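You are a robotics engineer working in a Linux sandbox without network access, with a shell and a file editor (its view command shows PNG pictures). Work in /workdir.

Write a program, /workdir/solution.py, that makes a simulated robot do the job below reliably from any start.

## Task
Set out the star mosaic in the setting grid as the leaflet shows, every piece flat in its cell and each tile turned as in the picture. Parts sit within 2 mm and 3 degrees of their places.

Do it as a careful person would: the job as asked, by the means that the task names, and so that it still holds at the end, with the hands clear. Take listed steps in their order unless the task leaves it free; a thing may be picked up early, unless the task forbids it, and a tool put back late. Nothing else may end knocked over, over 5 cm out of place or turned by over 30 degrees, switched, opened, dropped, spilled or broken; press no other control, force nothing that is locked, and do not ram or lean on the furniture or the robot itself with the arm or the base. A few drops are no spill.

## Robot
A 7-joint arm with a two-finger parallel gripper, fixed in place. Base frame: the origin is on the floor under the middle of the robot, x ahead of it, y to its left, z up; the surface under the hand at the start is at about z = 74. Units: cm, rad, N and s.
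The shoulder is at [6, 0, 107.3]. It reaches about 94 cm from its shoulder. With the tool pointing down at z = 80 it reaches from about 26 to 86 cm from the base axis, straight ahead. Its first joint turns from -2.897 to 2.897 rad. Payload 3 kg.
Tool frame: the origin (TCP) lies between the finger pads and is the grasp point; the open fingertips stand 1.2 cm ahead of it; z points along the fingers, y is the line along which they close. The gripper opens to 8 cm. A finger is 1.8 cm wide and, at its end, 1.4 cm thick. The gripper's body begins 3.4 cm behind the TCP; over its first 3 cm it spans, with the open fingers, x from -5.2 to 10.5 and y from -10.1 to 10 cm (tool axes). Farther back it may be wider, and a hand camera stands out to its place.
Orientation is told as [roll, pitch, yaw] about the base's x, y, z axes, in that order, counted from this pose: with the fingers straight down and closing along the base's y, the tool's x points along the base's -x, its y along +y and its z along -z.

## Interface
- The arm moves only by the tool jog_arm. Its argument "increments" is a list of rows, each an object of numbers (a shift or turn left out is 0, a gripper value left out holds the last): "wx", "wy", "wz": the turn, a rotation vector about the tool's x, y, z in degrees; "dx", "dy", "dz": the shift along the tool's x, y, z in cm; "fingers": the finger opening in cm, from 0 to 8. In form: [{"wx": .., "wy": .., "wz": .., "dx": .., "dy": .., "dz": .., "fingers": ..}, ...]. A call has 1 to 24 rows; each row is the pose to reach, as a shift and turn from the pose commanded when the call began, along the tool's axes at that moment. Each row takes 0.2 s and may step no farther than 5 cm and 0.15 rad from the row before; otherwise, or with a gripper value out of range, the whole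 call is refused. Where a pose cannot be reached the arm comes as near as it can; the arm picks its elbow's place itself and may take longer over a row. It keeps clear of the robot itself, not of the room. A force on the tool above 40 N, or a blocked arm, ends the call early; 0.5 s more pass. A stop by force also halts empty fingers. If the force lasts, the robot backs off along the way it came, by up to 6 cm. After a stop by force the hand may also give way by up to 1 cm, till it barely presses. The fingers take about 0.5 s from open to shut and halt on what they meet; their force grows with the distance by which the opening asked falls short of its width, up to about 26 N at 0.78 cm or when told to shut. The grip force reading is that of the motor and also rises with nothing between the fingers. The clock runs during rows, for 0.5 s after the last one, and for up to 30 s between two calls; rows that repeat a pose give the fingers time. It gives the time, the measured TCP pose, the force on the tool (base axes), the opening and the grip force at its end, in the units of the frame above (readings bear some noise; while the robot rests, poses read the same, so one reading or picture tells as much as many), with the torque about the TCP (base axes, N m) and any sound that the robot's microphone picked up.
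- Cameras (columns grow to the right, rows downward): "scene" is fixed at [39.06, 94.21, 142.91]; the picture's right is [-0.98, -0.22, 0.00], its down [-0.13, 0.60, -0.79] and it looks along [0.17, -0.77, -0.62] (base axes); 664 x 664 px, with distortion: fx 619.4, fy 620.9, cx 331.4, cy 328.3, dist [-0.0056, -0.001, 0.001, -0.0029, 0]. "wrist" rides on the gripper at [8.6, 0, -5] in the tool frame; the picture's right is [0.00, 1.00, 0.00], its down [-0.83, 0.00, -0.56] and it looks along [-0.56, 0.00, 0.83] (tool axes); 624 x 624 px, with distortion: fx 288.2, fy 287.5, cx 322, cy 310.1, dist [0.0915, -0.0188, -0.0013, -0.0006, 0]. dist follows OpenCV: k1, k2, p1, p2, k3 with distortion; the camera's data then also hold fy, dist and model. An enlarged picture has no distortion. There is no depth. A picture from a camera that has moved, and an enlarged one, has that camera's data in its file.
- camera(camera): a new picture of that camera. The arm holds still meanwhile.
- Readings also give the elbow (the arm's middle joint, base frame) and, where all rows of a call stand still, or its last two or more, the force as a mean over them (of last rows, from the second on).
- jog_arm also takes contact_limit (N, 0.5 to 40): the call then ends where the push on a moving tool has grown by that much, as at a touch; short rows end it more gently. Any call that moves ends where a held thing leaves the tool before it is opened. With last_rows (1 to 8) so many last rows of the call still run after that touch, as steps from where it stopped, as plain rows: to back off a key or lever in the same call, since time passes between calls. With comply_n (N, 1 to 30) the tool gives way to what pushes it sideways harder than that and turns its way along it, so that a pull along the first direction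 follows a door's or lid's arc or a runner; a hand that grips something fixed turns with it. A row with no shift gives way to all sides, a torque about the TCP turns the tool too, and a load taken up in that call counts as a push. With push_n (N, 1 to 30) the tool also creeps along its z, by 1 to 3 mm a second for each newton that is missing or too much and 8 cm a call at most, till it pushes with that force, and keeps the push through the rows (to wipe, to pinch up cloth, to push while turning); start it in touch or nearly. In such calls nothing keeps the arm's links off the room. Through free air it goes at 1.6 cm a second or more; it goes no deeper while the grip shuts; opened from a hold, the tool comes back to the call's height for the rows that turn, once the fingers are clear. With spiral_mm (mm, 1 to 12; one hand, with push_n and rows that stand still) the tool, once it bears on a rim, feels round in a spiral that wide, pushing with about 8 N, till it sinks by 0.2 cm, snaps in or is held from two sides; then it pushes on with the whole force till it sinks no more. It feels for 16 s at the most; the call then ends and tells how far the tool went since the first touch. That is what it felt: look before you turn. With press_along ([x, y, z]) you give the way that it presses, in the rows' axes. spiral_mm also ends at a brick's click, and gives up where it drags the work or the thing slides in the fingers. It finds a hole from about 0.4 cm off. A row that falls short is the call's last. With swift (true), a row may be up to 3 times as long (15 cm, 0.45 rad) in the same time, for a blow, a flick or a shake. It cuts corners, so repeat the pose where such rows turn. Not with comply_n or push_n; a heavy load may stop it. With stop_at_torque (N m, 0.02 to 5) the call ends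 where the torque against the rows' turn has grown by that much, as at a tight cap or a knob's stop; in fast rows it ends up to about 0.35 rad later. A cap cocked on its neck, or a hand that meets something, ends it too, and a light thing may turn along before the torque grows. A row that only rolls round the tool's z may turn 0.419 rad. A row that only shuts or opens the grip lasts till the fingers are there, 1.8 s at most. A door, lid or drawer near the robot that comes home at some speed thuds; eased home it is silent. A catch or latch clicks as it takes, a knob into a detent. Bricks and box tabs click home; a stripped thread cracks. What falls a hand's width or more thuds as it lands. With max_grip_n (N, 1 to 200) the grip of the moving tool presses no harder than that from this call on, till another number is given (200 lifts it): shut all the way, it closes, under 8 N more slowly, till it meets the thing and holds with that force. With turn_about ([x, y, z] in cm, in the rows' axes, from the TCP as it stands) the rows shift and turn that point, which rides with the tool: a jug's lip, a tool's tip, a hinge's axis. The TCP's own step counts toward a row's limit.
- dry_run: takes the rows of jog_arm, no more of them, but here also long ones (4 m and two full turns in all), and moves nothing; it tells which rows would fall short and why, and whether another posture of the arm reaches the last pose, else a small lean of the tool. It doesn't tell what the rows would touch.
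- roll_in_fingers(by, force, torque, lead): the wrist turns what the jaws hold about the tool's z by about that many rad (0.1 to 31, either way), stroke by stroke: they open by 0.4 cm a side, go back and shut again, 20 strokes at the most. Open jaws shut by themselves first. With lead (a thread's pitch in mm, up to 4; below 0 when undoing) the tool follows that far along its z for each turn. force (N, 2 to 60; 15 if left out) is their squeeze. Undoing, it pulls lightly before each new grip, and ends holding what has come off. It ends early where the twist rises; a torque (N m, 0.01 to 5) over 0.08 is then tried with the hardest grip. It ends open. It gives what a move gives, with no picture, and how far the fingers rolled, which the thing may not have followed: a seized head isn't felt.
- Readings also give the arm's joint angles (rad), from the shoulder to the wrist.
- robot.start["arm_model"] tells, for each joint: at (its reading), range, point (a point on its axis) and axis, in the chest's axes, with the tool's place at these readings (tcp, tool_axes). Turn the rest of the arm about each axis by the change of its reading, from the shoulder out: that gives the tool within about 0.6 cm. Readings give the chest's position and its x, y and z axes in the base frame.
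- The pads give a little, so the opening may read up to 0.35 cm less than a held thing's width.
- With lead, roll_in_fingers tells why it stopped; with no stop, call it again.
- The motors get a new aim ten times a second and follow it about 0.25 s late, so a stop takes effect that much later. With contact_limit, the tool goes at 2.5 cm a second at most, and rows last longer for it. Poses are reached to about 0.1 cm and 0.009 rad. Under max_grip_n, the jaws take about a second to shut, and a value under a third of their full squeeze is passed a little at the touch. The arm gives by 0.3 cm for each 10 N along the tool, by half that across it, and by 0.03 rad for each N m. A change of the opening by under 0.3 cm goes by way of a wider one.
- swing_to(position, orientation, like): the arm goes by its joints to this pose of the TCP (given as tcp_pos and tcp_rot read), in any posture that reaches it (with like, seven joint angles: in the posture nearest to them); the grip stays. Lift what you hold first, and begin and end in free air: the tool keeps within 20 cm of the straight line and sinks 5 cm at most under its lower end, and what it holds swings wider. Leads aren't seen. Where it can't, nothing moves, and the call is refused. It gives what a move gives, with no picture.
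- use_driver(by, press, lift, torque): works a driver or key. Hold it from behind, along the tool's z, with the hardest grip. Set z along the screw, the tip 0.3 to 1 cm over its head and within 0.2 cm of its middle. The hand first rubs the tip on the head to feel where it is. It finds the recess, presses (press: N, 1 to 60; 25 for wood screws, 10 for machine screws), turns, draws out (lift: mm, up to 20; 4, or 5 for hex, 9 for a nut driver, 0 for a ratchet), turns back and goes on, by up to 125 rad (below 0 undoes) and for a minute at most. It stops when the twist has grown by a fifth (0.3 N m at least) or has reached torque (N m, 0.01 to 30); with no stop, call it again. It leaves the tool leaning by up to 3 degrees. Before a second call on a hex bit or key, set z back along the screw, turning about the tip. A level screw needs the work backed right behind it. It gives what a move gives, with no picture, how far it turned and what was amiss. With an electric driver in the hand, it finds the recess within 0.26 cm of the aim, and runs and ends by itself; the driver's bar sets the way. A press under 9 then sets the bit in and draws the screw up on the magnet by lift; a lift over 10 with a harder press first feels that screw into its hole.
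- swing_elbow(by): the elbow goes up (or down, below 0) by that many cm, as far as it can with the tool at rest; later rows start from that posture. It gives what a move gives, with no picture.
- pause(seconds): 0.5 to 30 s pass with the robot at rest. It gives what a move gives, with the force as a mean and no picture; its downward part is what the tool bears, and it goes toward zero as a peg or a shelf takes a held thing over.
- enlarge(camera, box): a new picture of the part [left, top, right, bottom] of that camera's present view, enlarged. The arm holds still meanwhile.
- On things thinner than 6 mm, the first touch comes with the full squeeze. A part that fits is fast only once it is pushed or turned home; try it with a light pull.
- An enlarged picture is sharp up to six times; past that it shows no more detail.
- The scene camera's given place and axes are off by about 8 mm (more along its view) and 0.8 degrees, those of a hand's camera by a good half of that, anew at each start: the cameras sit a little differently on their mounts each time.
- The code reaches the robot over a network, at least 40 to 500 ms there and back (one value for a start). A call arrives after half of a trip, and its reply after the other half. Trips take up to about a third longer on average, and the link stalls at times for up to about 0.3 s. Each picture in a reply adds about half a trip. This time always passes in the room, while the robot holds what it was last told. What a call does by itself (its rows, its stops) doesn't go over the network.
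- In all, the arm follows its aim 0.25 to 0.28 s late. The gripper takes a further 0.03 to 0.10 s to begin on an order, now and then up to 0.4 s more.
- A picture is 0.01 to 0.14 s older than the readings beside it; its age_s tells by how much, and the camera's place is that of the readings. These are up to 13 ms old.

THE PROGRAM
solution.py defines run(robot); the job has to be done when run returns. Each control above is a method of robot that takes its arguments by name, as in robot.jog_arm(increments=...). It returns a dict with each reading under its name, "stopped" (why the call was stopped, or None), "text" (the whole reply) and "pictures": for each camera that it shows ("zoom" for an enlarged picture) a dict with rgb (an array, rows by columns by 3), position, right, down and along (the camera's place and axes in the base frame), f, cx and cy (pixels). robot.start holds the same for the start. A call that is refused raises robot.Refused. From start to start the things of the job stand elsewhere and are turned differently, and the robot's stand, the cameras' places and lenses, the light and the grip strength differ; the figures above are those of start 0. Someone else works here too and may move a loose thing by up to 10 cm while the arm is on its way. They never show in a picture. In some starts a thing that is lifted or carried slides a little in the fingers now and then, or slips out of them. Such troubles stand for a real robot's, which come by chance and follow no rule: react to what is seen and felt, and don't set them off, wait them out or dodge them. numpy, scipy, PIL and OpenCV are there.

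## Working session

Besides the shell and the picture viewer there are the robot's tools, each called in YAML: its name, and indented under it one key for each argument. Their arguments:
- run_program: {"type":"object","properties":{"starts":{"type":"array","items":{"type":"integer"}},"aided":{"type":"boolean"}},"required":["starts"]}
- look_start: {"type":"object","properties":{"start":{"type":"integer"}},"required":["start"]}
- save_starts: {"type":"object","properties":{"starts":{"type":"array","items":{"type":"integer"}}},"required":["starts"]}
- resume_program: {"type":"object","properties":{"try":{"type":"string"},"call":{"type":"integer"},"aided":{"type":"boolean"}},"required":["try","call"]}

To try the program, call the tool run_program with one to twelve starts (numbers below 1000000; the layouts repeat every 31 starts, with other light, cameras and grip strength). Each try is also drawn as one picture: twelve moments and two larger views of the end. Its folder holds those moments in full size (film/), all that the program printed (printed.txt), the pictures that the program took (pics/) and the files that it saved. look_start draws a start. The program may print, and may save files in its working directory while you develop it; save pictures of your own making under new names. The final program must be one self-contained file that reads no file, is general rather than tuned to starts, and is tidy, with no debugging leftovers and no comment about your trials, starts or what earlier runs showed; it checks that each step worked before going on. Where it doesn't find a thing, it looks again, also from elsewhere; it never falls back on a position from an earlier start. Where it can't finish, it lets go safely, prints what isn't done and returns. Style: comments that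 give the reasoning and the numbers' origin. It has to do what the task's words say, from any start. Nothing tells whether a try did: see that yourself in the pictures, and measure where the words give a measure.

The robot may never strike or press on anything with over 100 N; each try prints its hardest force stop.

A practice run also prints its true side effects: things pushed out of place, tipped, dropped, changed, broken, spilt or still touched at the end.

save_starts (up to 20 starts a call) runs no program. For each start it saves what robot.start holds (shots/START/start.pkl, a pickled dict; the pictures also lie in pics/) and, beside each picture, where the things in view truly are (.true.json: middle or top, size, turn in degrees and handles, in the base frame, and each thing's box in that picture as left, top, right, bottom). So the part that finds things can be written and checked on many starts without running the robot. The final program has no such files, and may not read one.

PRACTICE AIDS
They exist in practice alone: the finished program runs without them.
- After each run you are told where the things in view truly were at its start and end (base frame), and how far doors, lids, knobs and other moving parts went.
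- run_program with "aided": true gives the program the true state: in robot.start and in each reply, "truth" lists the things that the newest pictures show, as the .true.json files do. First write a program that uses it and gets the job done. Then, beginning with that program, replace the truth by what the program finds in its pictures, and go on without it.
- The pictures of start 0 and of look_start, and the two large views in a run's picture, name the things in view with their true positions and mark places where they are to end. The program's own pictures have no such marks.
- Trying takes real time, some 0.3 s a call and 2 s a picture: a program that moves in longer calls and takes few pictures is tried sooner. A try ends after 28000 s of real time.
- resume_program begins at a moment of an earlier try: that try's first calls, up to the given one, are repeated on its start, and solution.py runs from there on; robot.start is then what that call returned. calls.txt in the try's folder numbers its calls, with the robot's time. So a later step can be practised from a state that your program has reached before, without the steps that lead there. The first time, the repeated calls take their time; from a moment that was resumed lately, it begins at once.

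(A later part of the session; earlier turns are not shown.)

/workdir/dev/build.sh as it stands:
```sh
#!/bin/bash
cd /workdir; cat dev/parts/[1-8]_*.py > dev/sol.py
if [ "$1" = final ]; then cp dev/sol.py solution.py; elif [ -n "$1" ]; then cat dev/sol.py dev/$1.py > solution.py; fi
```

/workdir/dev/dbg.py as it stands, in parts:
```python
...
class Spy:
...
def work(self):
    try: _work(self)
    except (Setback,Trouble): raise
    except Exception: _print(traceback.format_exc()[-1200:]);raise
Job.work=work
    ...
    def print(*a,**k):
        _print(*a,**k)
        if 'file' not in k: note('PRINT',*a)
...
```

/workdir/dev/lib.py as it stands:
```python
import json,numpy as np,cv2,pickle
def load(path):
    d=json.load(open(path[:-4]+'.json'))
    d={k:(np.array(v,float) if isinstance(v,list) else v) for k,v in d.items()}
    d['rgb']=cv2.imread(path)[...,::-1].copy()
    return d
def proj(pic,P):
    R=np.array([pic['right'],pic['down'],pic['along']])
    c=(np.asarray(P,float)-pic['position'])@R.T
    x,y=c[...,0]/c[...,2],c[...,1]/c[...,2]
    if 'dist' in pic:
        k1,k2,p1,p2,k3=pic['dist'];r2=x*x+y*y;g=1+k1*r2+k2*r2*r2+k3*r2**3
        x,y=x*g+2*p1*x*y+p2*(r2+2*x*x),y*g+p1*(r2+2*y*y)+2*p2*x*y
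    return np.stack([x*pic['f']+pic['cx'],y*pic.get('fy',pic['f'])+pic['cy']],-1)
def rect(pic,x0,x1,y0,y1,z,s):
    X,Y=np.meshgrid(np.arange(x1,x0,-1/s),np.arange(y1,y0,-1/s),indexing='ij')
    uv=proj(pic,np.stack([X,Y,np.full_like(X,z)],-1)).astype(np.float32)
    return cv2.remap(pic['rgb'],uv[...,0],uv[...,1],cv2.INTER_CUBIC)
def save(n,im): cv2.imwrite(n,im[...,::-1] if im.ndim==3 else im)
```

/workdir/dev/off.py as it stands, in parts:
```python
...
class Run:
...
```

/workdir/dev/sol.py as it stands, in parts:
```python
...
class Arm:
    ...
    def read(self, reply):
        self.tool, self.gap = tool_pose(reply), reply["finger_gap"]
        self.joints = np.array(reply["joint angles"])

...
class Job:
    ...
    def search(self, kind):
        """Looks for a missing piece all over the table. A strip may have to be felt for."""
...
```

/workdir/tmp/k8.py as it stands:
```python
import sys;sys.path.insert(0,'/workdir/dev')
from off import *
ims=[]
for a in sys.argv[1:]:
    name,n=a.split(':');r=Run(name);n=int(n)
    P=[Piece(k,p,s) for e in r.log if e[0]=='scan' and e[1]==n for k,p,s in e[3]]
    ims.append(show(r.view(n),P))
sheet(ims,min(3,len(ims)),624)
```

run_program:
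  starts: [158,160,163,164,165,161]
  aided: true

```text
start 158: the program ran to its end; ended at 681 s after 394 calls; force stops 0; side effects: none; picture: runs/029_start158/film.png
truly, at the start (base frame, cm): sun mosaic tile middle [52.0, 39.6, 74.5], turned -12.0 degrees; point mosaic tile middle [49.0, -14.7, 74.5], turned 64.0 degrees; point mosaic tile middle [65.8, 28.5, 74.5], turned 88.0 degrees; diamond mosaic tile middle [85.3, 36.9, 74.5], turned -115.0 degrees; border strip middle [58.6, 52.6, 74.5], turned 6.0 degrees; sun mosaic tile middle [66.3, -11.6, 74.5], turned -6.0 degrees; point mosaic tile middle [62.9, 37.5, 74.5], turned 84.0 degrees; point mosaic tile middle [57.1, -13.4, 74.5], turned 178.0 degrees; diamond mosaic tile middle [47.3, 16.7, 74.5], turned -8.0 degrees; border strip middle [69.9, 44.2, 74.5], turned 2.0 degrees; sun mosaic tile middle [81.0, 28.5, 74.5], turned 86.0 degrees; point mosaic tile middle [80.4, -10.2, 74.5], turned -170.0 degrees; point mosaic tile middle [65.0, -18.6, 74.5], turned 89.0 degrees; diamond mosaic tile middle [73.2, -9.7, 74.5], turned -91.0 degrees; border strip middle [68.0, -24.5, 74.5], turned 0.0 degrees; sun mosaic tile middle [86.8, -19.7, 74.5], turned 108.0 degrees
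truly, at the end (base frame, cm): sun mosaic tile middle [70.8, 12.6, 75.3], turned 0.0 degrees; point mosaic tile middle [70.8, 17.8, 75.3], turned 90.0 degrees; point mosaic tile middle [76.0, 12.6, 75.3], turned -90.0 degrees; diamond mosaic tile middle [76.0, 2.2, 75.3], turned -180.0 degrees; border strip middle [58.6, 52.6, 74.5], turned 6.0 degrees; sun mosaic tile middle [65.6, 12.6, 75.3], turned 90.0 degrees; point mosaic tile middle [60.4, 7.4, 75.3], turned 90.0 degrees; point mosaic tile middle [70.8, 2.2, 75.3], turned 180.0 degrees; diamond mosaic tile middle [60.4, 2.2, 75.3], turned 0.0 degrees; border strip middle [69.9, 44.2, 74.5], turned 2.0 degrees; sun mosaic tile middle [65.6, 7.4, 75.3], turned -180.0 degrees; point mosaic tile middle [65.6, 2.2, 75.3], turned -90.0 degrees; point mosaic tile middle [76.0, 7.4, 75.3], turned 0.0 degrees; diamond mosaic tile middle [76.0, 17.8, 75.3], turned -89.0 degrees; border strip middle [68.0, -24.5, 74.5], turned 0.0 degrees; sun mosaic tile middle [70.8, 7.4, 75.3], turned -90.0 degrees
Traceback (most recent call last):
  File "solution.py", line 1977, in work
    try: _work(self)
         ~~~~~^^^^^^
  File "solution.py", line 1893, in work
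    self.fill(slot)
    ~~~~~~~~~^^^^^^
  File "solution.py", line 1944, in g
    r=f(self,*a,**k)
  File "solution.py", line 1812, in fill
    self.advance(slot)
    ~~~~~~~~~~~~^^^^^^
  File "solution.py", line 1777, in advance
    plan = self.approach(slot)
  File "solution.py", line 1944, in g
    r=f(self,*a,**k)
  File "solution.py", line 1944, in g
    r=f(self,*a,**k)
  File "solution.py", line 1743, in approach
    pieces, plan = self.choose(slot)
                   ~~~~~~~~~~~^^^^^^
  File "solution.py", line 1736, in choose
    return pieces, self.planner.direct(fitting, slot) or self.planner.fetch(pieces)
                   ~~~~~~~~~~~~~~~~~~~^^^^^^^^^^^^^^^
  File "solution.py", line 2038, in direct
    if slot.kind=='strip': b.card=b.grid@flat((17.3+0.5*(int(abs(self.camera[0,3])*1e4)%2),0,-PLATE))
                                                                 ^^^^^^^^^^^
AttributeError: 'Planner' object has no attribute 'camera'

Not done (AttributeError("'Planner' object has no attribute 'camera'")): step 6, strip 1; step 6, strip 2; step 6, strip 3; step 6, strip 4
robot time 680.9 cpu 23 pics 63

start 160: the program ran to its end; ended at 736 s after 395 calls; force stops 0; side effects: none; picture: runs/029_start160/film.png
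truly, at the start (base frame, cm): sun mosaic tile middle [43.2, 24.7, 74.5], turned -38.0 degrees; point mosaic tile middle [53.3, -18.2, 74.5], turned 64.0 degrees; point mosaic tile middle [65.3, 27.7, 74.5], turned 89.0 degrees; diamond mosaic tile middle [81.6, 38.7, 74.5], turned -104.0 degrees; border strip middle [74.6, 55.3, 74.5], turned 5.0 degrees; sun mosaic tile middle [63.6, -10.9, 74.5], turned 11.0 degrees; point mosaic tile middle [65.5, 36.1, 74.5], turned 79.0 degrees; point mosaic tile middle [43.1, 2.3, 74.5], turned 148.0 degrees; diamond mosaic tile middle [51.7, 28.0, 74.5], turned -12.0 degrees; border strip middle [76.3, 47.3, 74.5], turned 8.0 degrees; sun mosaic tile middle [83.6, 29.6, 74.5], turned 84.0 degrees; point mosaic tile middle [84.1, -8.8, 74.5], turned 180.0 degrees; point mosaic tile middle [61.7, -19.1, 74.5], turned 97.0 degrees; diamond mosaic tile middle [74.8, -10.2, 74.5], turned -66.0 degrees; border strip middle [63.9, -26.2, 74.5], turned 10.0 degrees; sun mosaic tile middle [83.5, -19.1, 74.5], turned 97.0 degrees
truly, at the end (base frame, cm): sun mosaic tile middle [70.8, 12.6, 75.3], turned 0.0 degrees; point mosaic tile middle [76.0, 7.4, 75.3], turned 0.0 degrees; point mosaic tile middle [60.4, 7.4, 75.3], turned 90.0 degrees; diamond mosaic tile middle [76.0, 2.2, 75.3], turned -90.0 degrees; border strip middle [74.6, 55.3, 74.5], turned 5.0 degrees; sun mosaic tile middle [65.6, 12.6, 75.3], turned 90.0 degrees; point mosaic tile middle [65.6, 17.8, 75.3], turned 0.0 degrees; point mosaic tile middle [70.8, 2.2, 75.3], turned -180.0 degrees; diamond mosaic tile middle [60.4, 17.8, 75.3], turned 0.0 degrees; border strip middle [76.3, 47.3, 74.5], turned 8.0 degrees; sun mosaic tile middle [70.8, 7.4, 75.3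], turned -90.0 degrees; point mosaic tile middle [65.6, 2.2, 75.3], turned -90.0 degrees; point mosaic tile middle [70.8, 17.8, 75.3], turned 90.0 degrees; diamond mosaic tile middle [76.0, 17.8, 75.3], turned 0.0 degrees; border strip middle [63.9, -26.2, 74.5], turned 10.0 degrees; sun mosaic tile middle [65.6, 7.4, 75.3], turned 180.0 degrees
Traceback (most recent call last):
  File "solution.py", line 1977, in work
    try: _work(self)
         ~~~~~^^^^^^
  File "solution.py", line 1893, in work
    self.fill(slot)
    ~~~~~~~~~^^^^^^
  File "solution.py", line 1944, in g
    r=f(self,*a,**k)
  File "solution.py", line 1812, in fill
    self.advance(slot)
    ~~~~~~~~~~~~^^^^^^
  File "solution.py", line 1777, in advance
    plan = self.approach(slot)
  File "solution.py", line 1944, in g
    r=f(self,*a,**k)
  File "solution.py", line 1944, in g
    r=f(self,*a,**k)
  File "solution.py", line 1743, in approach
    pieces, plan = self.choose(slot)
                   ~~~~~~~~~~~^^^^^^
  File "solution.py", line 1736, in choose
    return pieces, self.planner.direct(fitting, slot) or self.planner.fetch(pieces)
                   ~~~~~~~~~~~~~~~~~~~^^^^^^^^^^^^^^^
  File "solution.py", line 2038, in direct
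    if slot.kind=='strip': b.card=b.grid@flat((17.3+0.5*(int(abs(self.camera[0,3])*1e4)%2),0,-PLATE))
                                                                 ^^^^^^^^^^^
AttributeError: 'Planner' object has no attribute 'camera'

Not done (AttributeError("'Planner' object has no attribute 'camera'")): step 6, strip 1; step 6, strip 2; step 6, strip 3; step 6, strip 4
robot time 736.2 cpu 27 pics 66

start 163: the program ran to its end; ended at 716 s after 389 calls; force stops 0; side effects: none; picture: runs/029_start163/film.png
truly, at the start (base frame, cm): sun mosaic tile middle [49.4, 29.4, 74.5], turned 6.0 degrees; point mosaic tile middle [53.6, -17.7, 74.5], turned 76.0 degrees; point mosaic tile middle [66.0, 29.7, 74.5], turned 90.0 degrees; diamond mosaic tile middle [83.8, 39.9, 74.5], turned -103.0 degrees; border strip middle [75.3, 53.3, 74.5], turned 6.0 degrees; sun mosaic tile middle [65.1, -10.8, 74.5], turned 37.0 degrees; point mosaic tile middle [66.0, 37.9, 74.5], turned 109.0 degrees; point mosaic tile middle [55.0, -8.8, 74.5], turned 180.0 degrees; diamond mosaic tile middle [46.6, 19.9, 74.5], turned 14.0 degrees; border strip middle [71.4, 47.7, 74.5], turned 5.0 degrees; sun mosaic tile middle [81.6, 28.7, 74.5], turned 85.0 degrees; point mosaic tile middle [80.5, -11.8, 74.5], turned -177.0 degrees; point mosaic tile middle [61.6, -21.3, 74.5], turned 94.0 degrees; diamond mosaic tile middle [73.3, -8.2, 74.5], turned -86.0 degrees; border strip middle [76.4, -26.0, 74.5], turned -9.0 degrees; sun mosaic tile middle [91.9, -14.9, 74.5], turned 127.0 degrees
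truly, at the end (base frame, cm): sun mosaic tile middle [70.8, 12.6, 75.3], turned -1.0 degrees; point mosaic tile middle [70.8, 2.3, 75.3], turned -180.0 degrees; point mosaic tile middle [65.6, 17.9, 75.3], turned 0.0 degrees; diamond mosaic tile middle [76.0, 2.3, 75.3], turned -90.0 degrees; border strip middle [75.3, 53.3, 74.5], turned 6.0 degrees; sun mosaic tile middle [65.6, 12.6, 75.3], turned 90.0 degrees; point mosaic tile middle [70.8, 17.8, 75.3], turned 90.0 degrees; point mosaic tile middle [60.4, 7.4, 75.3], turned 90.0 degrees; diamond mosaic tile middle [60.4, 17.9, 75.3], turned 0.0 degrees; border strip middle [71.4, 47.7, 74.5], turned 5.0 degrees; sun mosaic tile middle [70.8, 7.4, 75.3], turned -90.0 degrees; point mosaic tile middle [65.6, 2.3, 75.3], turned -90.0 degrees; point mosaic tile middle [60.4, 12.6, 75.3], turned -180.0 degrees; diamond mosaic tile middle [76.0, 17.9, 75.3], turned -90.0 degrees; border strip middle [76.4, -26.0, 74.5], turned -9.0 degrees; sun mosaic tile middle [65.6, 7.4, 75.3], turned -180.0 degrees
Traceback (most recent call last):
  File "solution.py", line 1977, in work
    try: _work(self)
         ~~~~~^^^^^^
  File "solution.py", line 1893, in work
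    self.fill(slot)
    ~~~~~~~~~^^^^^^
  File "solution.py", line 1944, in g
    r=f(self,*a,**k)
  File "solution.py", line 1812, in fill
    self.advance(slot)
    ~~~~~~~~~~~~^^^^^^
  File "solution.py", line 1777, in advance
    plan = self.approach(slot)
  File "solution.py", line 1944, in g
    r=f(self,*a,**k)
  File "solution.py", line 1944, in g
    r=f(self,*a,**k)
  File "solution.py", line 1743, in approach
    pieces, plan = self.choose(slot)
                   ~~~~~~~~~~~^^^^^^
  File "solution.py", line 1736, in choose
    return pieces, self.planner.direct(fitting, slot) or self.planner.fetch(pieces)
                   ~~~~~~~~~~~~~~~~~~~^^^^^^^^^^^^^^^
  File "solution.py", line 2038, in direct
    if slot.kind=='strip': b.card=b.grid@flat((17.3+0.5*(int(abs(self.camera[0,3])*1e4)%2),0,-PLATE))
                                                                 ^^^^^^^^^^^
AttributeError: 'Planner' object has no attribute 'camera'

Not done (AttributeError("'Planner' object has no attribute 'camera'")): step 6, strip 1; step 6, strip 2; step 6, strip 3; step 6, strip 4
robot time 715.9 cpu 22 pics 63

start 164: the program ran to its end; ended at 684 s after 381 calls; force stops 0; side effects: none; picture: runs/029_start164/film.png
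truly, at the start (base frame, cm): sun mosaic tile middle [54.3, -13.5, 74.5], turned -57.0 degrees; point mosaic tile middle [27.2, -39.2, 74.5], turned 70.0 degrees; point mosaic tile middle [67.7, -24.9, 74.5], turned 54.0 degrees; diamond mosaic tile middle [88.2, -27.3, 74.5], turned -121.0 degrees; border strip middle [92.5, -17.6, 74.5], turned -42.0 degrees; sun mosaic tile middle [38.0, -52.5, 74.5], turned -33.0 degrees; point mosaic tile middle [66.2, -11.1, 74.5], turned 27.0 degrees; point mosaic tile middle [30.4, -48.1, 74.5], turned 125.0 degrees; diamond mosaic tile middle [45.6, -21.4, 74.5], turned -50.0 degrees; border strip middle [77.4, -14.0, 74.5], turned -43.0 degrees; sun mosaic tile middle [80.5, -35.6, 74.5], turned 69.0 degrees; point mosaic tile middle [50.6, -65.3, 74.5], turned 113.0 degrees; point mosaic tile middle [33.9, -58.8, 74.5], turned 54.0 degrees; diamond mosaic tile middle [43.6, -58.2, 74.5], turned -121.0 degrees; border strip middle [28.2, -63.3, 74.5], turned -44.0 degrees; sun mosaic tile middle [44.7, -74.8, 74.5], turned 41.0 degrees
truly, at the end (base frame, cm): sun mosaic tile middle [59.0, -41.2, 75.3], turned -45.0 degrees; point mosaic tile middle [62.6, -37.5, 75.3], turned 44.0 degrees; point mosaic tile middle [62.7, -44.8, 75.3], turned -136.0 degrees; diamond mosaic tile middle [55.3, -52.2, 75.3], turned -135.0 degrees; border strip middle [92.5, -17.6, 74.5], turned -42.0 degrees; sun mosaic tile middle [55.3, -37.5, 75.3], turned 45.0 degrees; point mosaic tile middle [47.9, -44.8, 75.3], turned -135.0 degrees; point mosaic tile middle [47.9, -37.5, 75.3], turned 45.0 degrees; diamond mosaic tile middle [44.3, -41.2, 75.3], turned -45.0 degrees; border strip middle [77.4, -14.0, 74.5], turned -43.0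 degrees; sun mosaic tile middle [51.6, -41.2, 75.3], turned 135.0 degrees; point mosaic tile middle [51.6, -48.5, 75.3], turned 135.0 degrees; point mosaic tile middle [59.0, -33.8, 75.3], turned -45.0 degrees; diamond mosaic tile middle [66.4, -41.2, 75.3], turned -135.0 degrees; border strip middle [28.2, -63.3, 74.5], turned -44.0 degrees; sun mosaic tile middle [55.3, -44.9, 75.3], turned -135.0 degrees
Traceback (most recent call last):
  File "solution.py", line 1977, in work
    try: _work(self)
         ~~~~~^^^^^^
  File "solution.py", line 1893, in work
    self.fill(slot)
    ~~~~~~~~~^^^^^^
  File "solution.py", line 1944, in g
    r=f(self,*a,**k)
  File "solution.py", line 1812, in fill
    self.advance(slot)
    ~~~~~~~~~~~~^^^^^^
  File "solution.py", line 1777, in advance
    plan = self.approach(slot)
  File "solution.py", line 1944, in g
    r=f(self,*a,**k)
  File "solution.py", line 1944, in g
    r=f(self,*a,**k)
  File "solution.py", line 1743, in approach
    pieces, plan = self.choose(slot)
                   ~~~~~~~~~~~^^^^^^
  File "solution.py", line 1736, in choose
    return pieces, self.planner.direct(fitting, slot) or self.planner.fetch(pieces)
                   ~~~~~~~~~~~~~~~~~~~^^^^^^^^^^^^^^^
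  File "solution.py", line 2038, in direct
    if slot.kind=='strip': b.card=b.grid@flat((17.3+0.5*(int(abs(self.camera[0,3])*1e4)%2),0,-PLATE))
                                                                 ^^^^^^^^^^^
AttributeError: 'Planner' object has no attribute 'camera'

Not done (AttributeError("'Planner' object has no attribute 'camera'")): step 6, strip 1; step 6, strip 2; step 6, strip 3; step 6, strip 4
robot time 684.2 cpu 24 pics 66

start 165: the program ran to its end; ended at 744 s after 398 calls; force stops 0; side effects: none; picture: runs/029_start165/film.png
truly, at the start (base frame, cm): sun mosaic tile middle [45.3, 30.4, 74.5], turned -2.0 degrees; point mosaic tile middle [49.8, -19.2, 74.5], turned 62.0 degrees; point mosaic tile middle [64.1, 29.2, 74.5], turned 99.0 degrees; diamond mosaic tile middle [79.7, 38.9, 74.5], turned -92.0 degrees; border strip middle [69.5, 55.4, 74.5], turned 14.0 degrees; sun mosaic tile middle [64.1, -8.5, 74.5], turned -24.0 degrees; point mosaic tile middle [57.5, 37.8, 74.5], turned 70.0 degrees; point mosaic tile middle [46.1, 0.9, 74.5], turned -164.0 degrees; diamond mosaic tile middle [45.7, 21.1, 74.5], turned 22.0 degrees; border strip middle [57.5, 46.5, 74.5], turned 5.0 degrees; sun mosaic tile middle [81.9, 30.8, 74.5], turned 88.0 degrees; point mosaic tile middle [81.5, -10.5, 74.5], turned -161.0 degrees; point mosaic tile middle [58.1, -19.9, 74.5], turned 81.0 degrees; diamond mosaic tile middle [72.0, -11.5, 74.5], turned -85.0 degrees; border strip middle [61.2, -27.5, 74.5], turned 2.0 degrees; sun mosaic tile middle [83.3, -19.8, 74.5], turned 62.0 degrees
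truly, at the end (base frame, cm): sun mosaic tile middle [70.8, 12.6, 75.3], turned 0.0 degrees; point mosaic tile middle [70.8, 17.9, 75.3], turned 90.0 degrees; point mosaic tile middle [65.6, 17.9, 75.3], turned 0.0 degrees; diamond mosaic tile middle [76.0, 2.3, 75.3], turned -91.0 degrees; border strip middle [69.5, 55.4, 74.5], turned 14.0 degrees; sun mosaic tile middle [65.6, 12.7, 75.3], turned 90.0 degrees; point mosaic tile middle [60.4, 7.4, 75.3], turned 90.0 degrees; point mosaic tile middle [70.7, 2.2, 75.3], turned -180.0 degrees; diamond mosaic tile middle [60.4, 17.8, 75.3], turned 0.0 degrees; border strip middle [57.5, 46.5, 74.5], turned 5.0 degrees; sun mosaic tile middle [70.8, 7.4, 75.3], turned -90.0 degrees; point mosaic tile middle [65.6, 2.2, 75.3], turned -90.0 degrees; point mosaic tile middle [76.0, 7.4, 75.3], turned 0.0 degrees; diamond mosaic tile middle [76.0, 17.8, 75.3], turned -90.0 degrees; border strip middle [61.2, -27.5, 74.5], turned 2.0 degrees; sun mosaic tile middle [65.6, 7.4, 75.3], turned 180.0 degrees
Traceback (most recent call last):
  File "solution.py", line 1977, in work
    try: _work(self)
         ~~~~~^^^^^^
  File "solution.py", line 1893, in work
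    self.fill(slot)
    ~~~~~~~~~^^^^^^
  File "solution.py", line 1944, in g
    r=f(self,*a,**k)
  File "solution.py", line 1812, in fill
    self.advance(slot)
    ~~~~~~~~~~~~^^^^^^
  File "solution.py", line 1777, in advance
    plan = self.approach(slot)
  File "solution.py", line 1944, in g
    r=f(self,*a,**k)
  File "solution.py", line 1944, in g
    r=f(self,*a,**k)
  File "solution.py", line 1743, in approach
    pieces, plan = self.choose(slot)
                   ~~~~~~~~~~~^^^^^^
  File "solution.py", line 1736, in choose
    return pieces, self.planner.direct(fitting, slot) or self.planner.fetch(pieces)
                   ~~~~~~~~~~~~~~~~~~~^^^^^^^^^^^^^^^
  File "solution.py", line 2038, in direct
    if slot.kind=='strip': b.card=b.grid@flat((17.3+0.5*(int(abs(self.camera[0,3])*1e4)%2),0,-PLATE))
                                                                 ^^^^^^^^^^^
AttributeError: 'Planner' object has no attribute 'camera'

Not done (AttributeError("'Planner' object has no attribute 'camera'")): step 6, strip 1; step 6, strip 2; step 6, strip 3; step 6, strip 4
robot time 743.8 cpu 30 pics 65

start 161: the program ran to its end; ended at 831 s after 405 calls; force stops 0; side effects: none; picture: runs/029_start161/film.png
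truly, at the start (base frame, cm): sun mosaic tile middle [47.5, 39.0, 74.5], turned -5.0 degrees; point mosaic tile middle [46.8, -11.8, 74.5], turned 112.0 degrees; point mosaic tile middle [65.0, 31.9, 74.5], turned 95.0 degrees; diamond mosaic tile middle [84.5, 39.7, 74.5], turned -62.0 degrees; border strip middle [68.1, 51.8, 74.5], turned -8.0 degrees; sun mosaic tile middle [64.8, -10.5, 74.5], turned -11.0 degrees; point mosaic tile middle [66.5, 38.8, 74.5], turned 98.0 degrees; point mosaic tile middle [47.7, -4.0, 74.5], turned -172.0 degrees; diamond mosaic tile middle [52.2, 30.0, 74.5], turned -30.0 degrees; border strip middle [68.0, 45.9, 74.5], turned 5.0 degrees; sun mosaic tile middle [80.0, 30.8, 74.5], turned 94.0 degrees; point mosaic tile middle [81.2, -8.7, 74.5], turned -172.0 degrees; point mosaic tile middle [58.6, -18.0, 74.5], turned 68.0 degrees; diamond mosaic tile middle [73.7, -11.5, 74.5], turned -102.0 degrees; border strip middle [69.9, -24.6, 74.5], turned 1.0 degrees; sun mosaic tile middle [87.7, -15.6, 74.5], turned 94.0 degrees
truly, at the end (base frame, cm): sun mosaic tile middle [65.6, 12.7, 75.3], turned 90.0 degrees; point mosaic tile middle [70.8, 2.2, 75.3], turned 180.0 degrees; point mosaic tile middle [60.4, 7.4, 75.3], turned 90.0 degrees; diamond mosaic tile middle [76.0, 2.3, 75.3], turned -90.0 degrees; border strip middle [68.1, 51.8, 74.5], turned -8.0 degrees; sun mosaic tile middle [70.8, 12.6, 75.3], turned 0.0 degrees; point mosaic tile middle [70.8, 17.8, 75.3], turned 90.0 degrees; point mosaic tile middle [76.0, 12.6, 75.3], turned -90.0 degrees; diamond mosaic tile middle [60.4, 2.2, 75.3], turned -89.0 degrees; border strip middle [68.0, 45.9, 74.5], turned 5.0 degrees; sun mosaic tile middle [70.8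, 7.4, 75.3], turned -90.0 degrees; point mosaic tile middle [60.4, 12.6, 75.3], turned 180.0 degrees; point mosaic tile middle [65.6, 17.9, 75.3], turned 0.0 degrees; diamond mosaic tile middle [76.0, 17.8, 75.3], turned -90.0 degrees; border strip middle [69.9, -24.6, 74.5], turned 1.0 degrees; sun mosaic tile middle [65.6, 7.4, 75.3], turned -180.0 degrees
Traceback (most recent call last):
  File "solution.py", line 1977, in work
    try: _work(self)
         ~~~~~^^^^^^
  File "solution.py", line 1893, in work
    self.fill(slot)
    ~~~~~~~~~^^^^^^
  File "solution.py", line 1944, in g
    r=f(self,*a,**k)
  File "solution.py", line 1812, in fill
    self.advance(slot)
    ~~~~~~~~~~~~^^^^^^
  File "solution.py", line 1777, in advance
    plan = self.approach(slot)
  File "solution.py", line 1944, in g
    r=f(self,*a,**k)
  File "solution.py", line 1944, in g
    r=f(self,*a,**k)
  File "solution.py", line 1743, in approach
    pieces, plan = self.choose(slot)
                   ~~~~~~~~~~~^^^^^^
  File "solution.py", line 1736, in choose
    return pieces, self.planner.direct(fitting, slot) or self.planner.fetch(pieces)
                   ~~~~~~~~~~~~~~~~~~~^^^^^^^^^^^^^^^
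  File "solution.py", line 2038, in direct
    if slot.kind=='strip': b.card=b.grid@flat((17.3+0.5*(int(abs(self.camera[0,3])*1e4)%2),0,-PLATE))
                                                                 ^^^^^^^^^^^
AttributeError: 'Planner' object has no attribute 'camera'

Not done (AttributeError("'Planner' object has no attribute 'camera'")): step 6, strip 1; step 6, strip 2; step 6, strip 3; step 6, strip 4
robot time 831.1 cpu 25 pics 67
```

```bash
cd /workdir; sed -i 's/self.camera\[0,3\]/self.strip_offset/' dev/faults6.py; sed -i 's/format_exc()\[-1200:\]/format_exc()[-500:]/' dev/faults6.py dev/dbg.py; dev/build.sh faults6; rm -rf runs/029*/pics
```

```text
(no output)
```

run_program:
  starts: [158,163]
  aided: true

```text
start 158: the program ran to its end; ended at 2872 s after 1492 calls; force stops 3, the hardest at 40 N; side effects: none; picture: runs/030_start158/film.png
truly, at the start (base frame, cm): sun mosaic tile middle [52.0, 39.6, 74.5], turned -12.0 degrees; point mosaic tile middle [49.0, -14.7, 74.5], turned 64.0 degrees; point mosaic tile middle [65.8, 28.5, 74.5], turned 88.0 degrees; diamond mosaic tile middle [85.3, 36.9, 74.5], turned -115.0 degrees; border strip middle [58.6, 52.6, 74.5], turned 6.0 degrees; sun mosaic tile middle [66.3, -11.6, 74.5], turned -6.0 degrees; point mosaic tile middle [62.9, 37.5, 74.5], turned 84.0 degrees; point mosaic tile middle [57.1, -13.4, 74.5], turned 178.0 degrees; diamond mosaic tile middle [47.3, 16.7, 74.5], turned -8.0 degrees; border strip middle [69.9, 44.2, 74.5], turned 2.0 degrees; sun mosaic tile middle [81.0, 28.5, 74.5], turned 86.0 degrees; point mosaic tile middle [80.4, -10.2, 74.5], turned -170.0 degrees; point mosaic tile middle [65.0, -18.6, 74.5], turned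 89.0 degrees; diamond mosaic tile middle [73.2, -9.7, 74.5], turned -91.0 degrees; border strip middle [68.0, -24.5, 74.5], turned 0.0 degrees; sun mosaic tile middle [86.8, -19.7, 74.5], turned 108.0 degrees
truly, at the end (base frame, cm): sun mosaic tile middle [70.8, 12.6, 75.3], turned 0.0 degrees; point mosaic tile middle [70.8, 17.8, 75.3], turned 90.0 degrees; point mosaic tile middle [76.0, 12.6, 75.3], turned -90.0 degrees; diamond mosaic tile middle [76.0, 2.2, 75.3], turned 180.0 degrees; border strip middle [56.7, 10.0, 75.3], turned -90.0 degrees; sun mosaic tile middle [65.6, 12.6, 75.3], turned 90.0 degrees; point mosaic tile middle [60.4, 7.4, 75.3], turned 90.0 degrees; point mosaic tile middle [70.8, 2.2, 75.3], turned -180.0 degrees; diamond mosaic tile middle [60.4, 2.2, 75.3], turned 0.0 degrees; border strip middle [79.7, 10.0, 75.3], turned -90.0 degrees; sun mosaic tile middle [65.6, 7.4, 75.3], turned 180.0 degrees; point mosaic tile middle [65.6, 2.2, 75.3], turned -90.0 degrees; point mosaic tile middle [76.0, 7.4, 75.3], turned 0.0 degrees; diamond mosaic tile middle [76.0, 17.8, 75.3], turned -90.0 degrees; border strip middle [82.4, 10.5, 74.9], turned 90.0 degrees; sun mosaic tile middle [70.8, 7.4, 75.3], turned -90.0 degrees
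Not done (Trouble('step 6, strip 4 did not succeed')): step 6, strip 4
robot time 2871.6 cpu 268 pics 310

start 163: the program ran to its end; ended at 1420 s after 732 calls; force stops 0; side effects: none; picture: runs/030_start163/film.png
truly, at the start (base frame, cm): sun mosaic tile middle [49.4, 29.4, 74.5], turned 6.0 degrees; point mosaic tile middle [53.6, -17.7, 74.5], turned 76.0 degrees; point mosaic tile middle [66.0, 29.7, 74.5], turned 90.0 degrees; diamond mosaic tile middle [83.8, 39.9, 74.5], turned -103.0 degrees; border strip middle [75.3, 53.3, 74.5], turned 6.0 degrees; sun mosaic tile middle [65.1, -10.8, 74.5], turned 37.0 degrees; point mosaic tile middle [66.0, 37.9, 74.5], turned 109.0 degrees; point mosaic tile middle [55.0, -8.8, 74.5], turned 180.0 degrees; diamond mosaic tile middle [46.6, 19.9, 74.5], turned 14.0 degrees; border strip middle [71.4, 47.7, 74.5], turned 5.0 degrees; sun mosaic tile middle [81.6, 28.7, 74.5], turned 85.0 degrees; point mosaic tile middle [80.5, -11.8, 74.5], turned -177.0 degrees; point mosaic tile middle [61.6, -21.3, 74.5], turned 94.0 degrees; diamond mosaic tile middle [73.3, -8.2, 74.5], turned -86.0 degrees; border strip middle [76.4, -26.0, 74.5], turned -9.0 degrees; sun mosaic tile middle [91.9, -14.9, 74.5], turned 127.0 degrees
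truly, at the end (base frame, cm): sun mosaic tile middle [70.8, 12.6, 75.3], turned 0.0 degrees; point mosaic tile middle [76.0, 7.5, 75.3], turned 0.0 degrees; point mosaic tile middle [60.4, 7.5, 75.3], turned 90.0 degrees; diamond mosaic tile middle [76.0, 2.3, 75.3], turned -90.0 degrees; border strip middle [68.2, -1.5, 75.3], turned 0.0 degrees; sun mosaic tile middle [65.6, 12.6, 75.3], turned 90.0 degrees; point mosaic tile middle [70.8, 17.8, 75.3], turned 90.0 degrees; point mosaic tile middle [70.8, 2.2, 75.3], turned 180.0 degrees; diamond mosaic tile middle [60.4, 17.8, 75.3], turned 0.0 degrees; border strip middle [56.7, 10.0, 75.3], turned -90.0 degrees; sun mosaic tile middle [70.8, 7.5, 75.3], turned -90.0 degrees; point mosaic tile middle [60.4, 12.6, 75.3], turned -180.0 degrees; point mosaic tile middle [65.6, 2.3, 75.3], turned -90.0 degrees; diamond mosaic tile middle [76.0, 17.8, 75.3], turned -90.0 degrees; border strip middle [79.7, 10.1, 75.3], turned 90.0 degrees; sun mosaic tile middle [65.6, 7.4, 75.3], turned -180.0 degrees
The mosaic is set out.
robot time 1419.9 cpu 65 pics 113
```

```bash
cd /workdir; cat > tmp/s3.py <<'EOF'
import glob,re,sys
for f in sorted(glob.glob('/workdir/runs/%s*/trace.txt'%sys.argv[1])):
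    lo,hi=(int(sys.argv[2]),int(sys.argv[3])) if len(sys.argv)>2 else (0,999)
    on=False;out=[];print('\n##',f.split('/')[3])
    for l in open(f).read().split('\n'):
        t=l[12:]
        if 'step 6' in t: on=True
        if not on or not l or not lo<=int(l[8:11])<=hi: continue
        p=l[7:11]
        if t.startswith('===='): out.append('\n'+t[14:])
        elif t.startswith('scan'):
            s=' '.join(x[2:] for x in t.split()[2:] if x[:2]=='st')
            if s: out.append(p+' '+s)
            elif out and set(out[-1])=={'.'}: out[-1]+='.'
            else: out.append('.')
        elif t.startswith('inspect'): out.append(p+' insp'+t.split()[1])
        elif 'TRUE' in t and out:
            e=[float(x) for x in re.search(r'\[(.*)\]',t)[1].split()]
            if abs(e[0])+abs(e[1])<5 and (max(map(abs,e))>0.3 or not t.endswith('tilt 0')): out[-1]+='(T%.1f,%.1f,%.1f %s)'%(*e,t.split('] ')[1].replace('yaw ','').replace(' tilt ','/'))
        elif t.startswith('proud'): out.append(t[6:10])
        elif t.startswith('plan'): out.append(t.split()[1])
        elif t.startswith('PRINT'): out.append('DROP' if 'injected' in t else '!'+t.split(': ',1)[-1].replace('the ','').replace('piece ','')[:26])
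        elif t.startswith(('SEARCH','SURVEY','NUDGE','LIFT','FEEL','TOPP','UNW')): out.append(t.split()[0])
        elif t.startswith(('LEAN','covered? T')): out.append(t)
    print('|'.join(out))
EOF
python tmp/s3.py 030 0 190
```

```text
## 030_start158

strip 1|p064 0.96@68,-24,75.0|set|DROP|p065 1.00@73,-10,75.0|p066 1.00@74,-10,75.0|set|DROP|.|p068 insp0.00(T-0.8,2.1,-0.5 86.0/0)|0.52|NUDGE|p069 insp0.00(T-1.1,2.1,-0.5 84.0/0)|0.51|NUDGE|p070 insp0.99(T-2.7,-0.4,0.4 90.0/36)|None|!is not felt at its cell|.|SEARCH|.|FEEL(T-0.8,-0.1,0.0 90.0/36)|LIFT|!fingers did not close on p|p073 0.51@82,10,75.0|p074 insp0.66(T-2.8,-1.3,0.7 90.0/36)|None|!is not felt at its cell|.|p076 insp0.97(T-2.8,-0.4,0.4 90.0/36)|None|!is not felt at its cell|p077 0.67@81,10,75.7|..|p080 0.99@70,44,75.0|set|DROP|p081 0.94@80,14,76.4|SEARCH|p082 0.80@80,14,76.3|FEEL(T-0.8,-0.1,0.0 90.0/36)|LIFT|!fingers did not close on p|.|p084 insp0.00(T-2.7,-0.4,0.4 90.0/36)|0.51|NUDGE|p085 insp0.51(T-2.9,-0.4,0.4 90.0/33)|0.52|NUDGE|p086 insp0.86|0.01|
strip 2|...|p090 0.99@59,53,75.0|set|DROP|.|SEARCH|.|FEEL(T-0.7,-0.0,0.0 90.0/33)|LIFT|!fingers did not close on p|.|p094 1.00@63,40,75.0|.|p096 0.92@63,40,75.0|set|DROP|p097 0.99@66,29,75.0|p098 insp1.00|None|!is not felt at its cell|p099 1.00@66,29,75.0|SEARCH|.|FEEL(T-0.7,0.5,0.0 90.0/33)|LIFT|!fingers did not close on p|...|p104 0.99@66,29,75.0|set|DROP|.|SEARCH|.|FEEL(T-0.6,-0.2,0.0 90.0/33)|LIFT|!fingers did not close on p|.|p108 insp1.00(T0.6,-3.5,0.4 1.0/90)|None|!is not felt at its cell|.|SEARCH|.|FEEL(T0.1,0.3,0.0 1.0/90)|LIFT|!strip stands on its narrow|!stopped in row 1: held thi|.|SEARCH|.|FEEL(T0.0,0.2,0.0 0.0/90)|LIFT|!strip stands on its narrow|TOPPLED|p113 1.00@65,26,75.0|.|p115 1.00@62,-35,75.0|set|p117 insp0.94|0.00|
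strip 3|p118 0.87@65,26,75.0|slide|!stopped in row 4: force on|p119 0.95@65,26,75.0|SEARCH|SURVEY|.|p121 1.00@65,26,75.0|p122 1.00@65,26,75.0|..|p125 0.64@82,11,75.0|p126 0.99@65,26,75.0|set|DROP|.|p128 insp0.71(T-0.9,-2.3,-0.9 -76.0/10)|0.91|NUDGE|p129 insp0.90(T-0.8,-1.6,-0.9 -69.0/11)|0.91|LIFT|!a finger met something bes|p130 0.70@57,10,76.5|p131 0.73@57,11,76.3|set(T-0.6,-1.1,-0.4 -71.0/11)|!a finger met something bes|p132 0.70@58,11,76.7 0.67@57,10,76.3|p133 0.76@56,10,77.1 0.69@57,11,76.7|p134 0.73@56,11,77.1|carry(T-1.0,-1.1,0.5 -73.0/11)|!fingers did not close on p|.|p136 insp0.89(T-0.2,-1.7,-0.8 -71.0/11)|0.91|NUDGE|p137 insp0.90(T-0.2,-0.6,-0.8 -70.0/11)|0.90|LIFT|!a that was felt cannot be |p138 0.63@56,13,77.0|p139 insp0.85(T-0.2,-0.5,-0.8 -70.0/11)|0.92|NUDGE|p140 insp0.90(T-0.1,0.3,-0.8 -71.0/11)|0.94|LIFT|!a that was felt cannot be |...|p144 0.86@57,10,76.5|set(T-0.3,0.0,-0.1 -71.0/11)|DROP|p145 0.66@53,9,75.0|p146 insp0.88(T3.5,1.1,0.8 -89.0/0)|None|!is not felt at its cell|p147 1.00@53,9,75.0|p148 0.96@53,9,75.0|slide|!stopped in row 6: force on|p149 1.00@53,9,75.0|..|p152 1.00@53,9,75.0|slide|p153 1.00@51,8,75.0|set|DROP|.|SEARCH|p155 0.71@54,9,75.0|p156 0.97@54,9,75.0|!a pose was out of reach|.|SEARCH|SURVEY|..|p160 0.81@54,9,75.0|..|p163 0.54@82,11,75.0|p164 0.62@54,9,75.0|slide|!stopped in row 6: force on|...|p168 0.79@54,9,75.0|slide|p169 1.00@52,7,75.0|set|p171 insp0.75|0.00|
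strip 4|!no loose strip is known|.|SEARCH|SURVEY|.....|p178 0.64@82,11,75.0|..|!no loose strip is known|p181 0.63@81,10,75.6|..|!no loose strip is known|.|SEARCH|.|FEEL(T-0.7,0.8,0.0 90.0/33)|LIFT|!fingers did not close on p|...|!no loose strip is known|.|SEARCH|.|FEEL(T-0.7,-0.2,0.0 90.0/33)|LIFT|!fingers did not close on p

## 030_start163

strip 1|p064 0.84@76,-26,75.0 0.68@73,-34,75.0|set|DROP|p065 0.86@80,9,76.2|p066 insp0.87(T-0.1,0.0,0.1 90.0/2)|0.28|NUDGE|p067 insp0.99|-0.0|
strip 2|p068 0.95@73,-34,75.0|set|DROP|.|SEARCH|p070 0.58@71,-13,75.0|p071 0.61@71,-13,75.0|set|DROP|.|p073 insp0.92|None|!is not felt at its cell|p074 0.99@68,19,76.8|p075 insp0.86|0.97|NUDGE|p076 insp0.88|0.47|NUDGE|p077 insp0.97|-0.0|
strip 3|p078 0.99@71,48,75.0 0.87@75,53,75.0|slide|p079 0.99@75,53,75.0 0.85@66,47,75.0|set|DROP|.|p081 insp0.77|None|!is not felt at its cell|.|SEARCH|p083 0.94@59,18,76.8|p084 0.93@59,18,76.8|set|DROP|.|p086 insp0.00|None|!is not felt at its cell|.|SEARCH|p088 0.99@58,16,76.8|p089 0.93@58,16,76.8|set|DROP|p090 0.96@58,15,76.8|p091 insp0.00|None|!is not felt at its cell|p092 0.98@58,15,76.8|p093 0.99@58,15,76.8|set|p095 insp0.76|-0.0|
strip 4|p096 0.84@75,53,75.0|slide|p097 0.63@62,52,75.0|set|DROP|.|p099 insp0.79|None|!is not felt at its cell|.|SEARCH|.|FEEL(T0.8,-0.5,-1.4 1.0/0)|LIFT|p102 0.95@68,-7,75.0|set|DROP|p103 0.83@68,-5,75.0|p104 0.92@68,-5,75.0|slide|p105 0.58@68,-7,75.0|set|DROP|p106 0.85@67,-2,75.9 0.65@68,-5,75.0|p107 insp0.80(T-0.5,4.0,1.1 -2.0/0)|None|!is not felt at its cell|p108 1.00@68,-6,75.0|p109 1.00@68,-6,75.0|slide|p110 1.00@68,-6,75.0|set|p112 insp0.83|-0.0|!PRINT The mosaic is set ou
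```

```bash
cd /workdir; grep "plan slide\|force on\|LIFT\|LEAN\|out of reach" runs/030_start158/trace.txt | awk '$1>690' | cut -c8-220 | head -16; python - <<'EOF'
import sys;sys.path.insert(0,'/workdir/dev')
from off import *
r=Run('030_start158');n=0
for e in r.log:
    if e[0]=='call':
        if e[1]=='camera': n+=1
        if e[1]=='jog_arm' and n in (72,82,92,118,148) and (n>100 and ('push_n' in e[2] or 'contact_limit' in e[2]) or e[2]['increments'][0].get('fingers')==0):
            print(n,len(e[2]['increments']),{k:v for k,v in e[2].items() if k!='increments'},e[3]['tcp_pos'],e[3]['wrist_force'],e[3]['finger_gap'],e[3]['stopped'])
EOF
python tmp/k8.py 030_start158:72 030_start158:118 030_start158:137
```

```text
p072 LIFT OFF strip [80.65 10.17 77.32] yaw 89.9 tilt 0.0,0.0
p082 LIFT OFF strip [80.80 10.30 77.25] yaw 89.9 tilt 0.0,0.0
p092 LIFT OFF strip [80.96 10.41 77.37] yaw 89.9 tilt 0.0,0.0
p100 LIFT OFF strip [80.89 11.02 77.38] yaw 89.9 tilt 0.0,0.0
p106 LIFT OFF strip [80.98 10.35 77.43] yaw 89.9 tilt 0.0,0.0
p110 LIFT OFF strip [67.55 25.44 75.83] yaw -0.1 tilt 0.0,0.0
p112 LIFT OFF strip [67.53 26.07 75.84] yaw -0.1 tilt 0.0,0.0
p118 plan slide strip 0.87 [64.63 25.94 75.02] yaw -0.1 tilt 0.0,-0.0 | grasp [61.89 25.95 76.22] yaw 92.6 tilt 0.0,0.0 gap 0.5 | goal [65.34 26.65 75.02] yaw -0.1 tilt 0.0,-0.0
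p118 PRINT step 6, strip 3: stopped in row 4: the force on the tool passed its limit at 40 N (the readings are from after the stop); the commanded pose is now the measured one
p129 LIFT OFF strip [56.66 10.04 76.73] yaw -90.0 tilt -0.0,-0.0
p137 LIFT OFF strip [56.65 10.03 76.72] yaw -90.1 tilt 0.0,-0.0
p140 LIFT OFF strip [56.65 10.02 76.76] yaw -90.1 tilt -0.0,-0.0
p148 plan slide strip 0.96 [53.06 9.07 75.02] yaw 90.9 tilt -0.0,-0.0 | grasp [53.07 8.55 76.22] yaw 10.9 tilt 0.0,0.0 gap 0.5 | goal [51.32 10.05 75.02] yaw 90.9 tilt -0.0,-0.0
p148 PRINT step 6, strip 3: stopped in row 6: the force on the tool passed its limit at 40 N (the readings are from after the stop); the commanded pose is now the measured one
p152 plan slide strip 1.00 [52.59 9.25 75.02] yaw 90.9 tilt -0.0,-0.0 | grasp [52.60 8.71 76.22] yaw 80.0 tilt 0.0,0.0 gap 0.5 | goal [51.20 7.81 75.02] yaw 90.9 tilt -0.0,-0.0
p156 PRINT step 6, strip 3: a pose was out of reach
72 2 {} [80.63, 10.13, 77.88] [0.1, 0.1, -0.4] 0.0 None
82 2 {} [80.78, 10.34, 77.9] [1.0, 0.6, -0.6] 0.0 None
92 2 {} [80.96, 10.4, 77.99] [0.1, -0.1, 0.2] 0.0 None
118 15 {'contact_limit': 3.0} [61.94, 25.99, 76.21] [0.0, -0.4, -0.1] 0.53 stopped in row 12: the force on the tool changed by as much as was asked; the commanded pose now lies on the row's line, as far along as the tool got
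118 4 {'push_n': 4, 'press_along': [-0.0, -0.0, 1.0]} [62.49, 26.55, 76.21] [-0.6, -0.2, -0.2] 0.53 stopped in row 4: the force on the tool passed its limit at 40 N (the readings are from after the stop); the commanded pose is now the measured one
148 15 {'contact_limit': 3.0} [53.1, 8.57, 76.22] [0.8, -0.3, 0.7] 0.46 stopped in row 12: the force on the tool changed by as much as was asked; the commanded pose now lies on the row's line, as far along as the tool got
148 6 {'push_n': 4, 'press_along': [-0.0, -0.0, 1.0]} [51.78, 9.25, 76.23] [-1.7, 0.9, 1.5] 0.46 stopped in row 6: the force on the tool passed its limit at 40 N (the readings are from after the stop); the commanded pose is now the measured one
```

View /workdir/tmp/a.png

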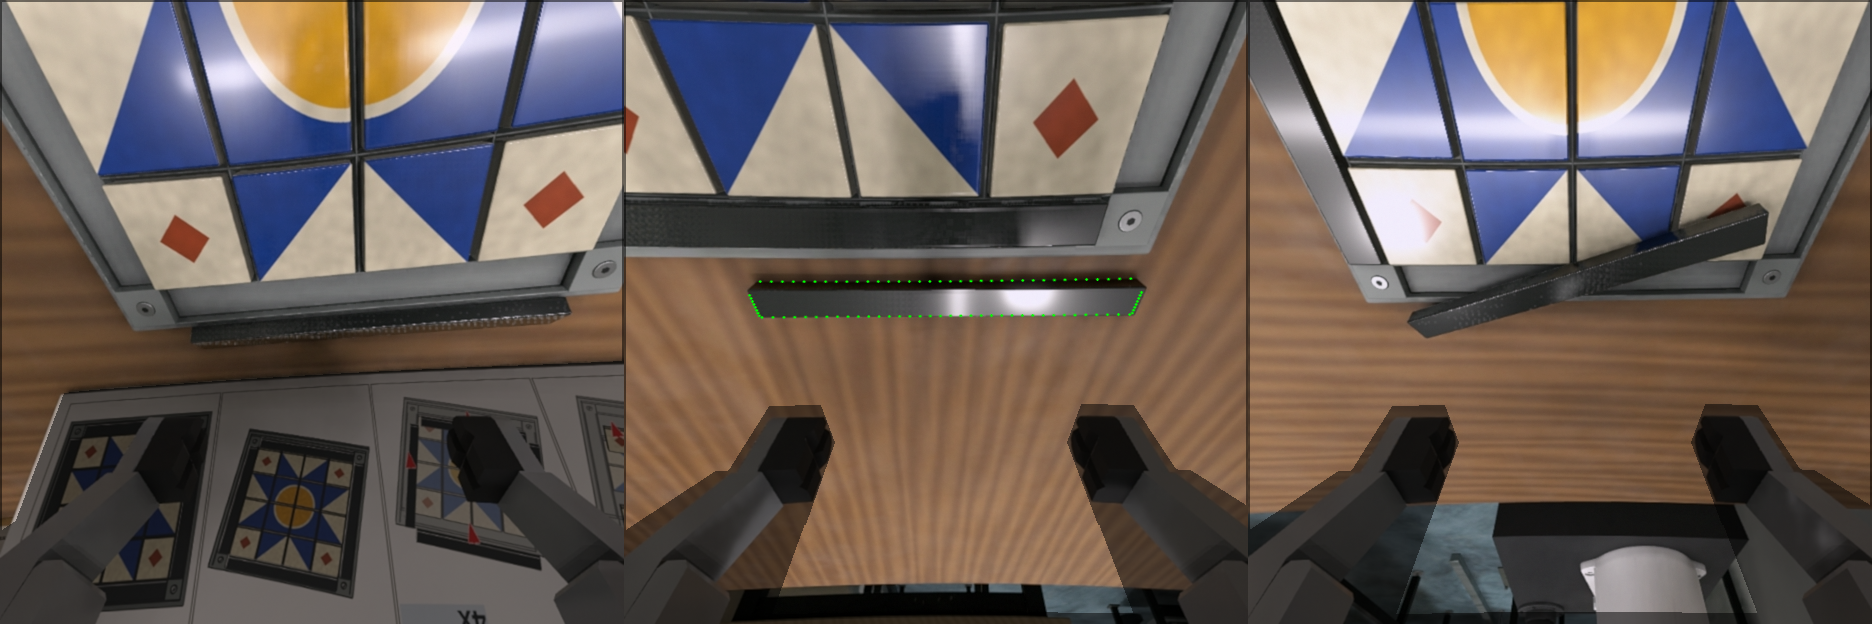

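```bash
cd /workdir; python - <<'EOF'
import glob,re,collections,pickle,numpy as np
C=collections.Counter()
for f in sorted(glob.glob('runs/0[123]*/trace.txt')):
    L=open(f).read().split('\n')
    for i,l in enumerate(L):
        if 'plan slide' in l and 'grasp' in l:
            try:
                t=[float(x) for x in l.split('grasp')[1].split('tilt ')[1].split()[0].split(',')]
            except Exception: continue
            lean=round(np.radians(np.hypot(*t)),1);k=l.split()[4]=='strip'
            bad=any('force on the tool passed' in m for m in L[i+1:i+3])
            C[(k,min(lean,0.4),bad)]+=1
print(sorted((k,float(l),b,n) for (k,l,b),n in C.items()))
D=collections.Counter()
for f in sorted(glob.glob('runs/02[2-9]*/log.pkl')+glob.glob('runs/03*/log.pkl')):
    for e in pickle.load(open(f,'rb')):
        if e[0]=='call' and e[1]=='jog_arm' and 'passed its limit' in (e[3]['stopped'] or ''):
            D[(tuple(k for k in e[2] if k!='increments'),round(e[3]['finger_gap']))]+=1
print(D)
EOF
```

```text
[(False, 0.0, False, 35), (False, 0.1, False, 44), (False, 0.2, False, 58), (False, 0.3, False, 66), (False, 0.4, False, 143), (True, 0.0, False, 25), (True, 0.0, True, 4), (True, 0.1, False, 5), (True, 0.2, False, 47), (True, 0.3, False, 24), (True, 0.4, False, 35)]
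Counter({((), 1): 4, (('push_n', 'press_along'), 0): 2, ((), 0): 2, (('push_n', 'press_along'), 1): 2, (('contact_limit',), 5): 1, ((), 5): 1, ((), 6): 1, (('contact_limit',), 0): 1})
```

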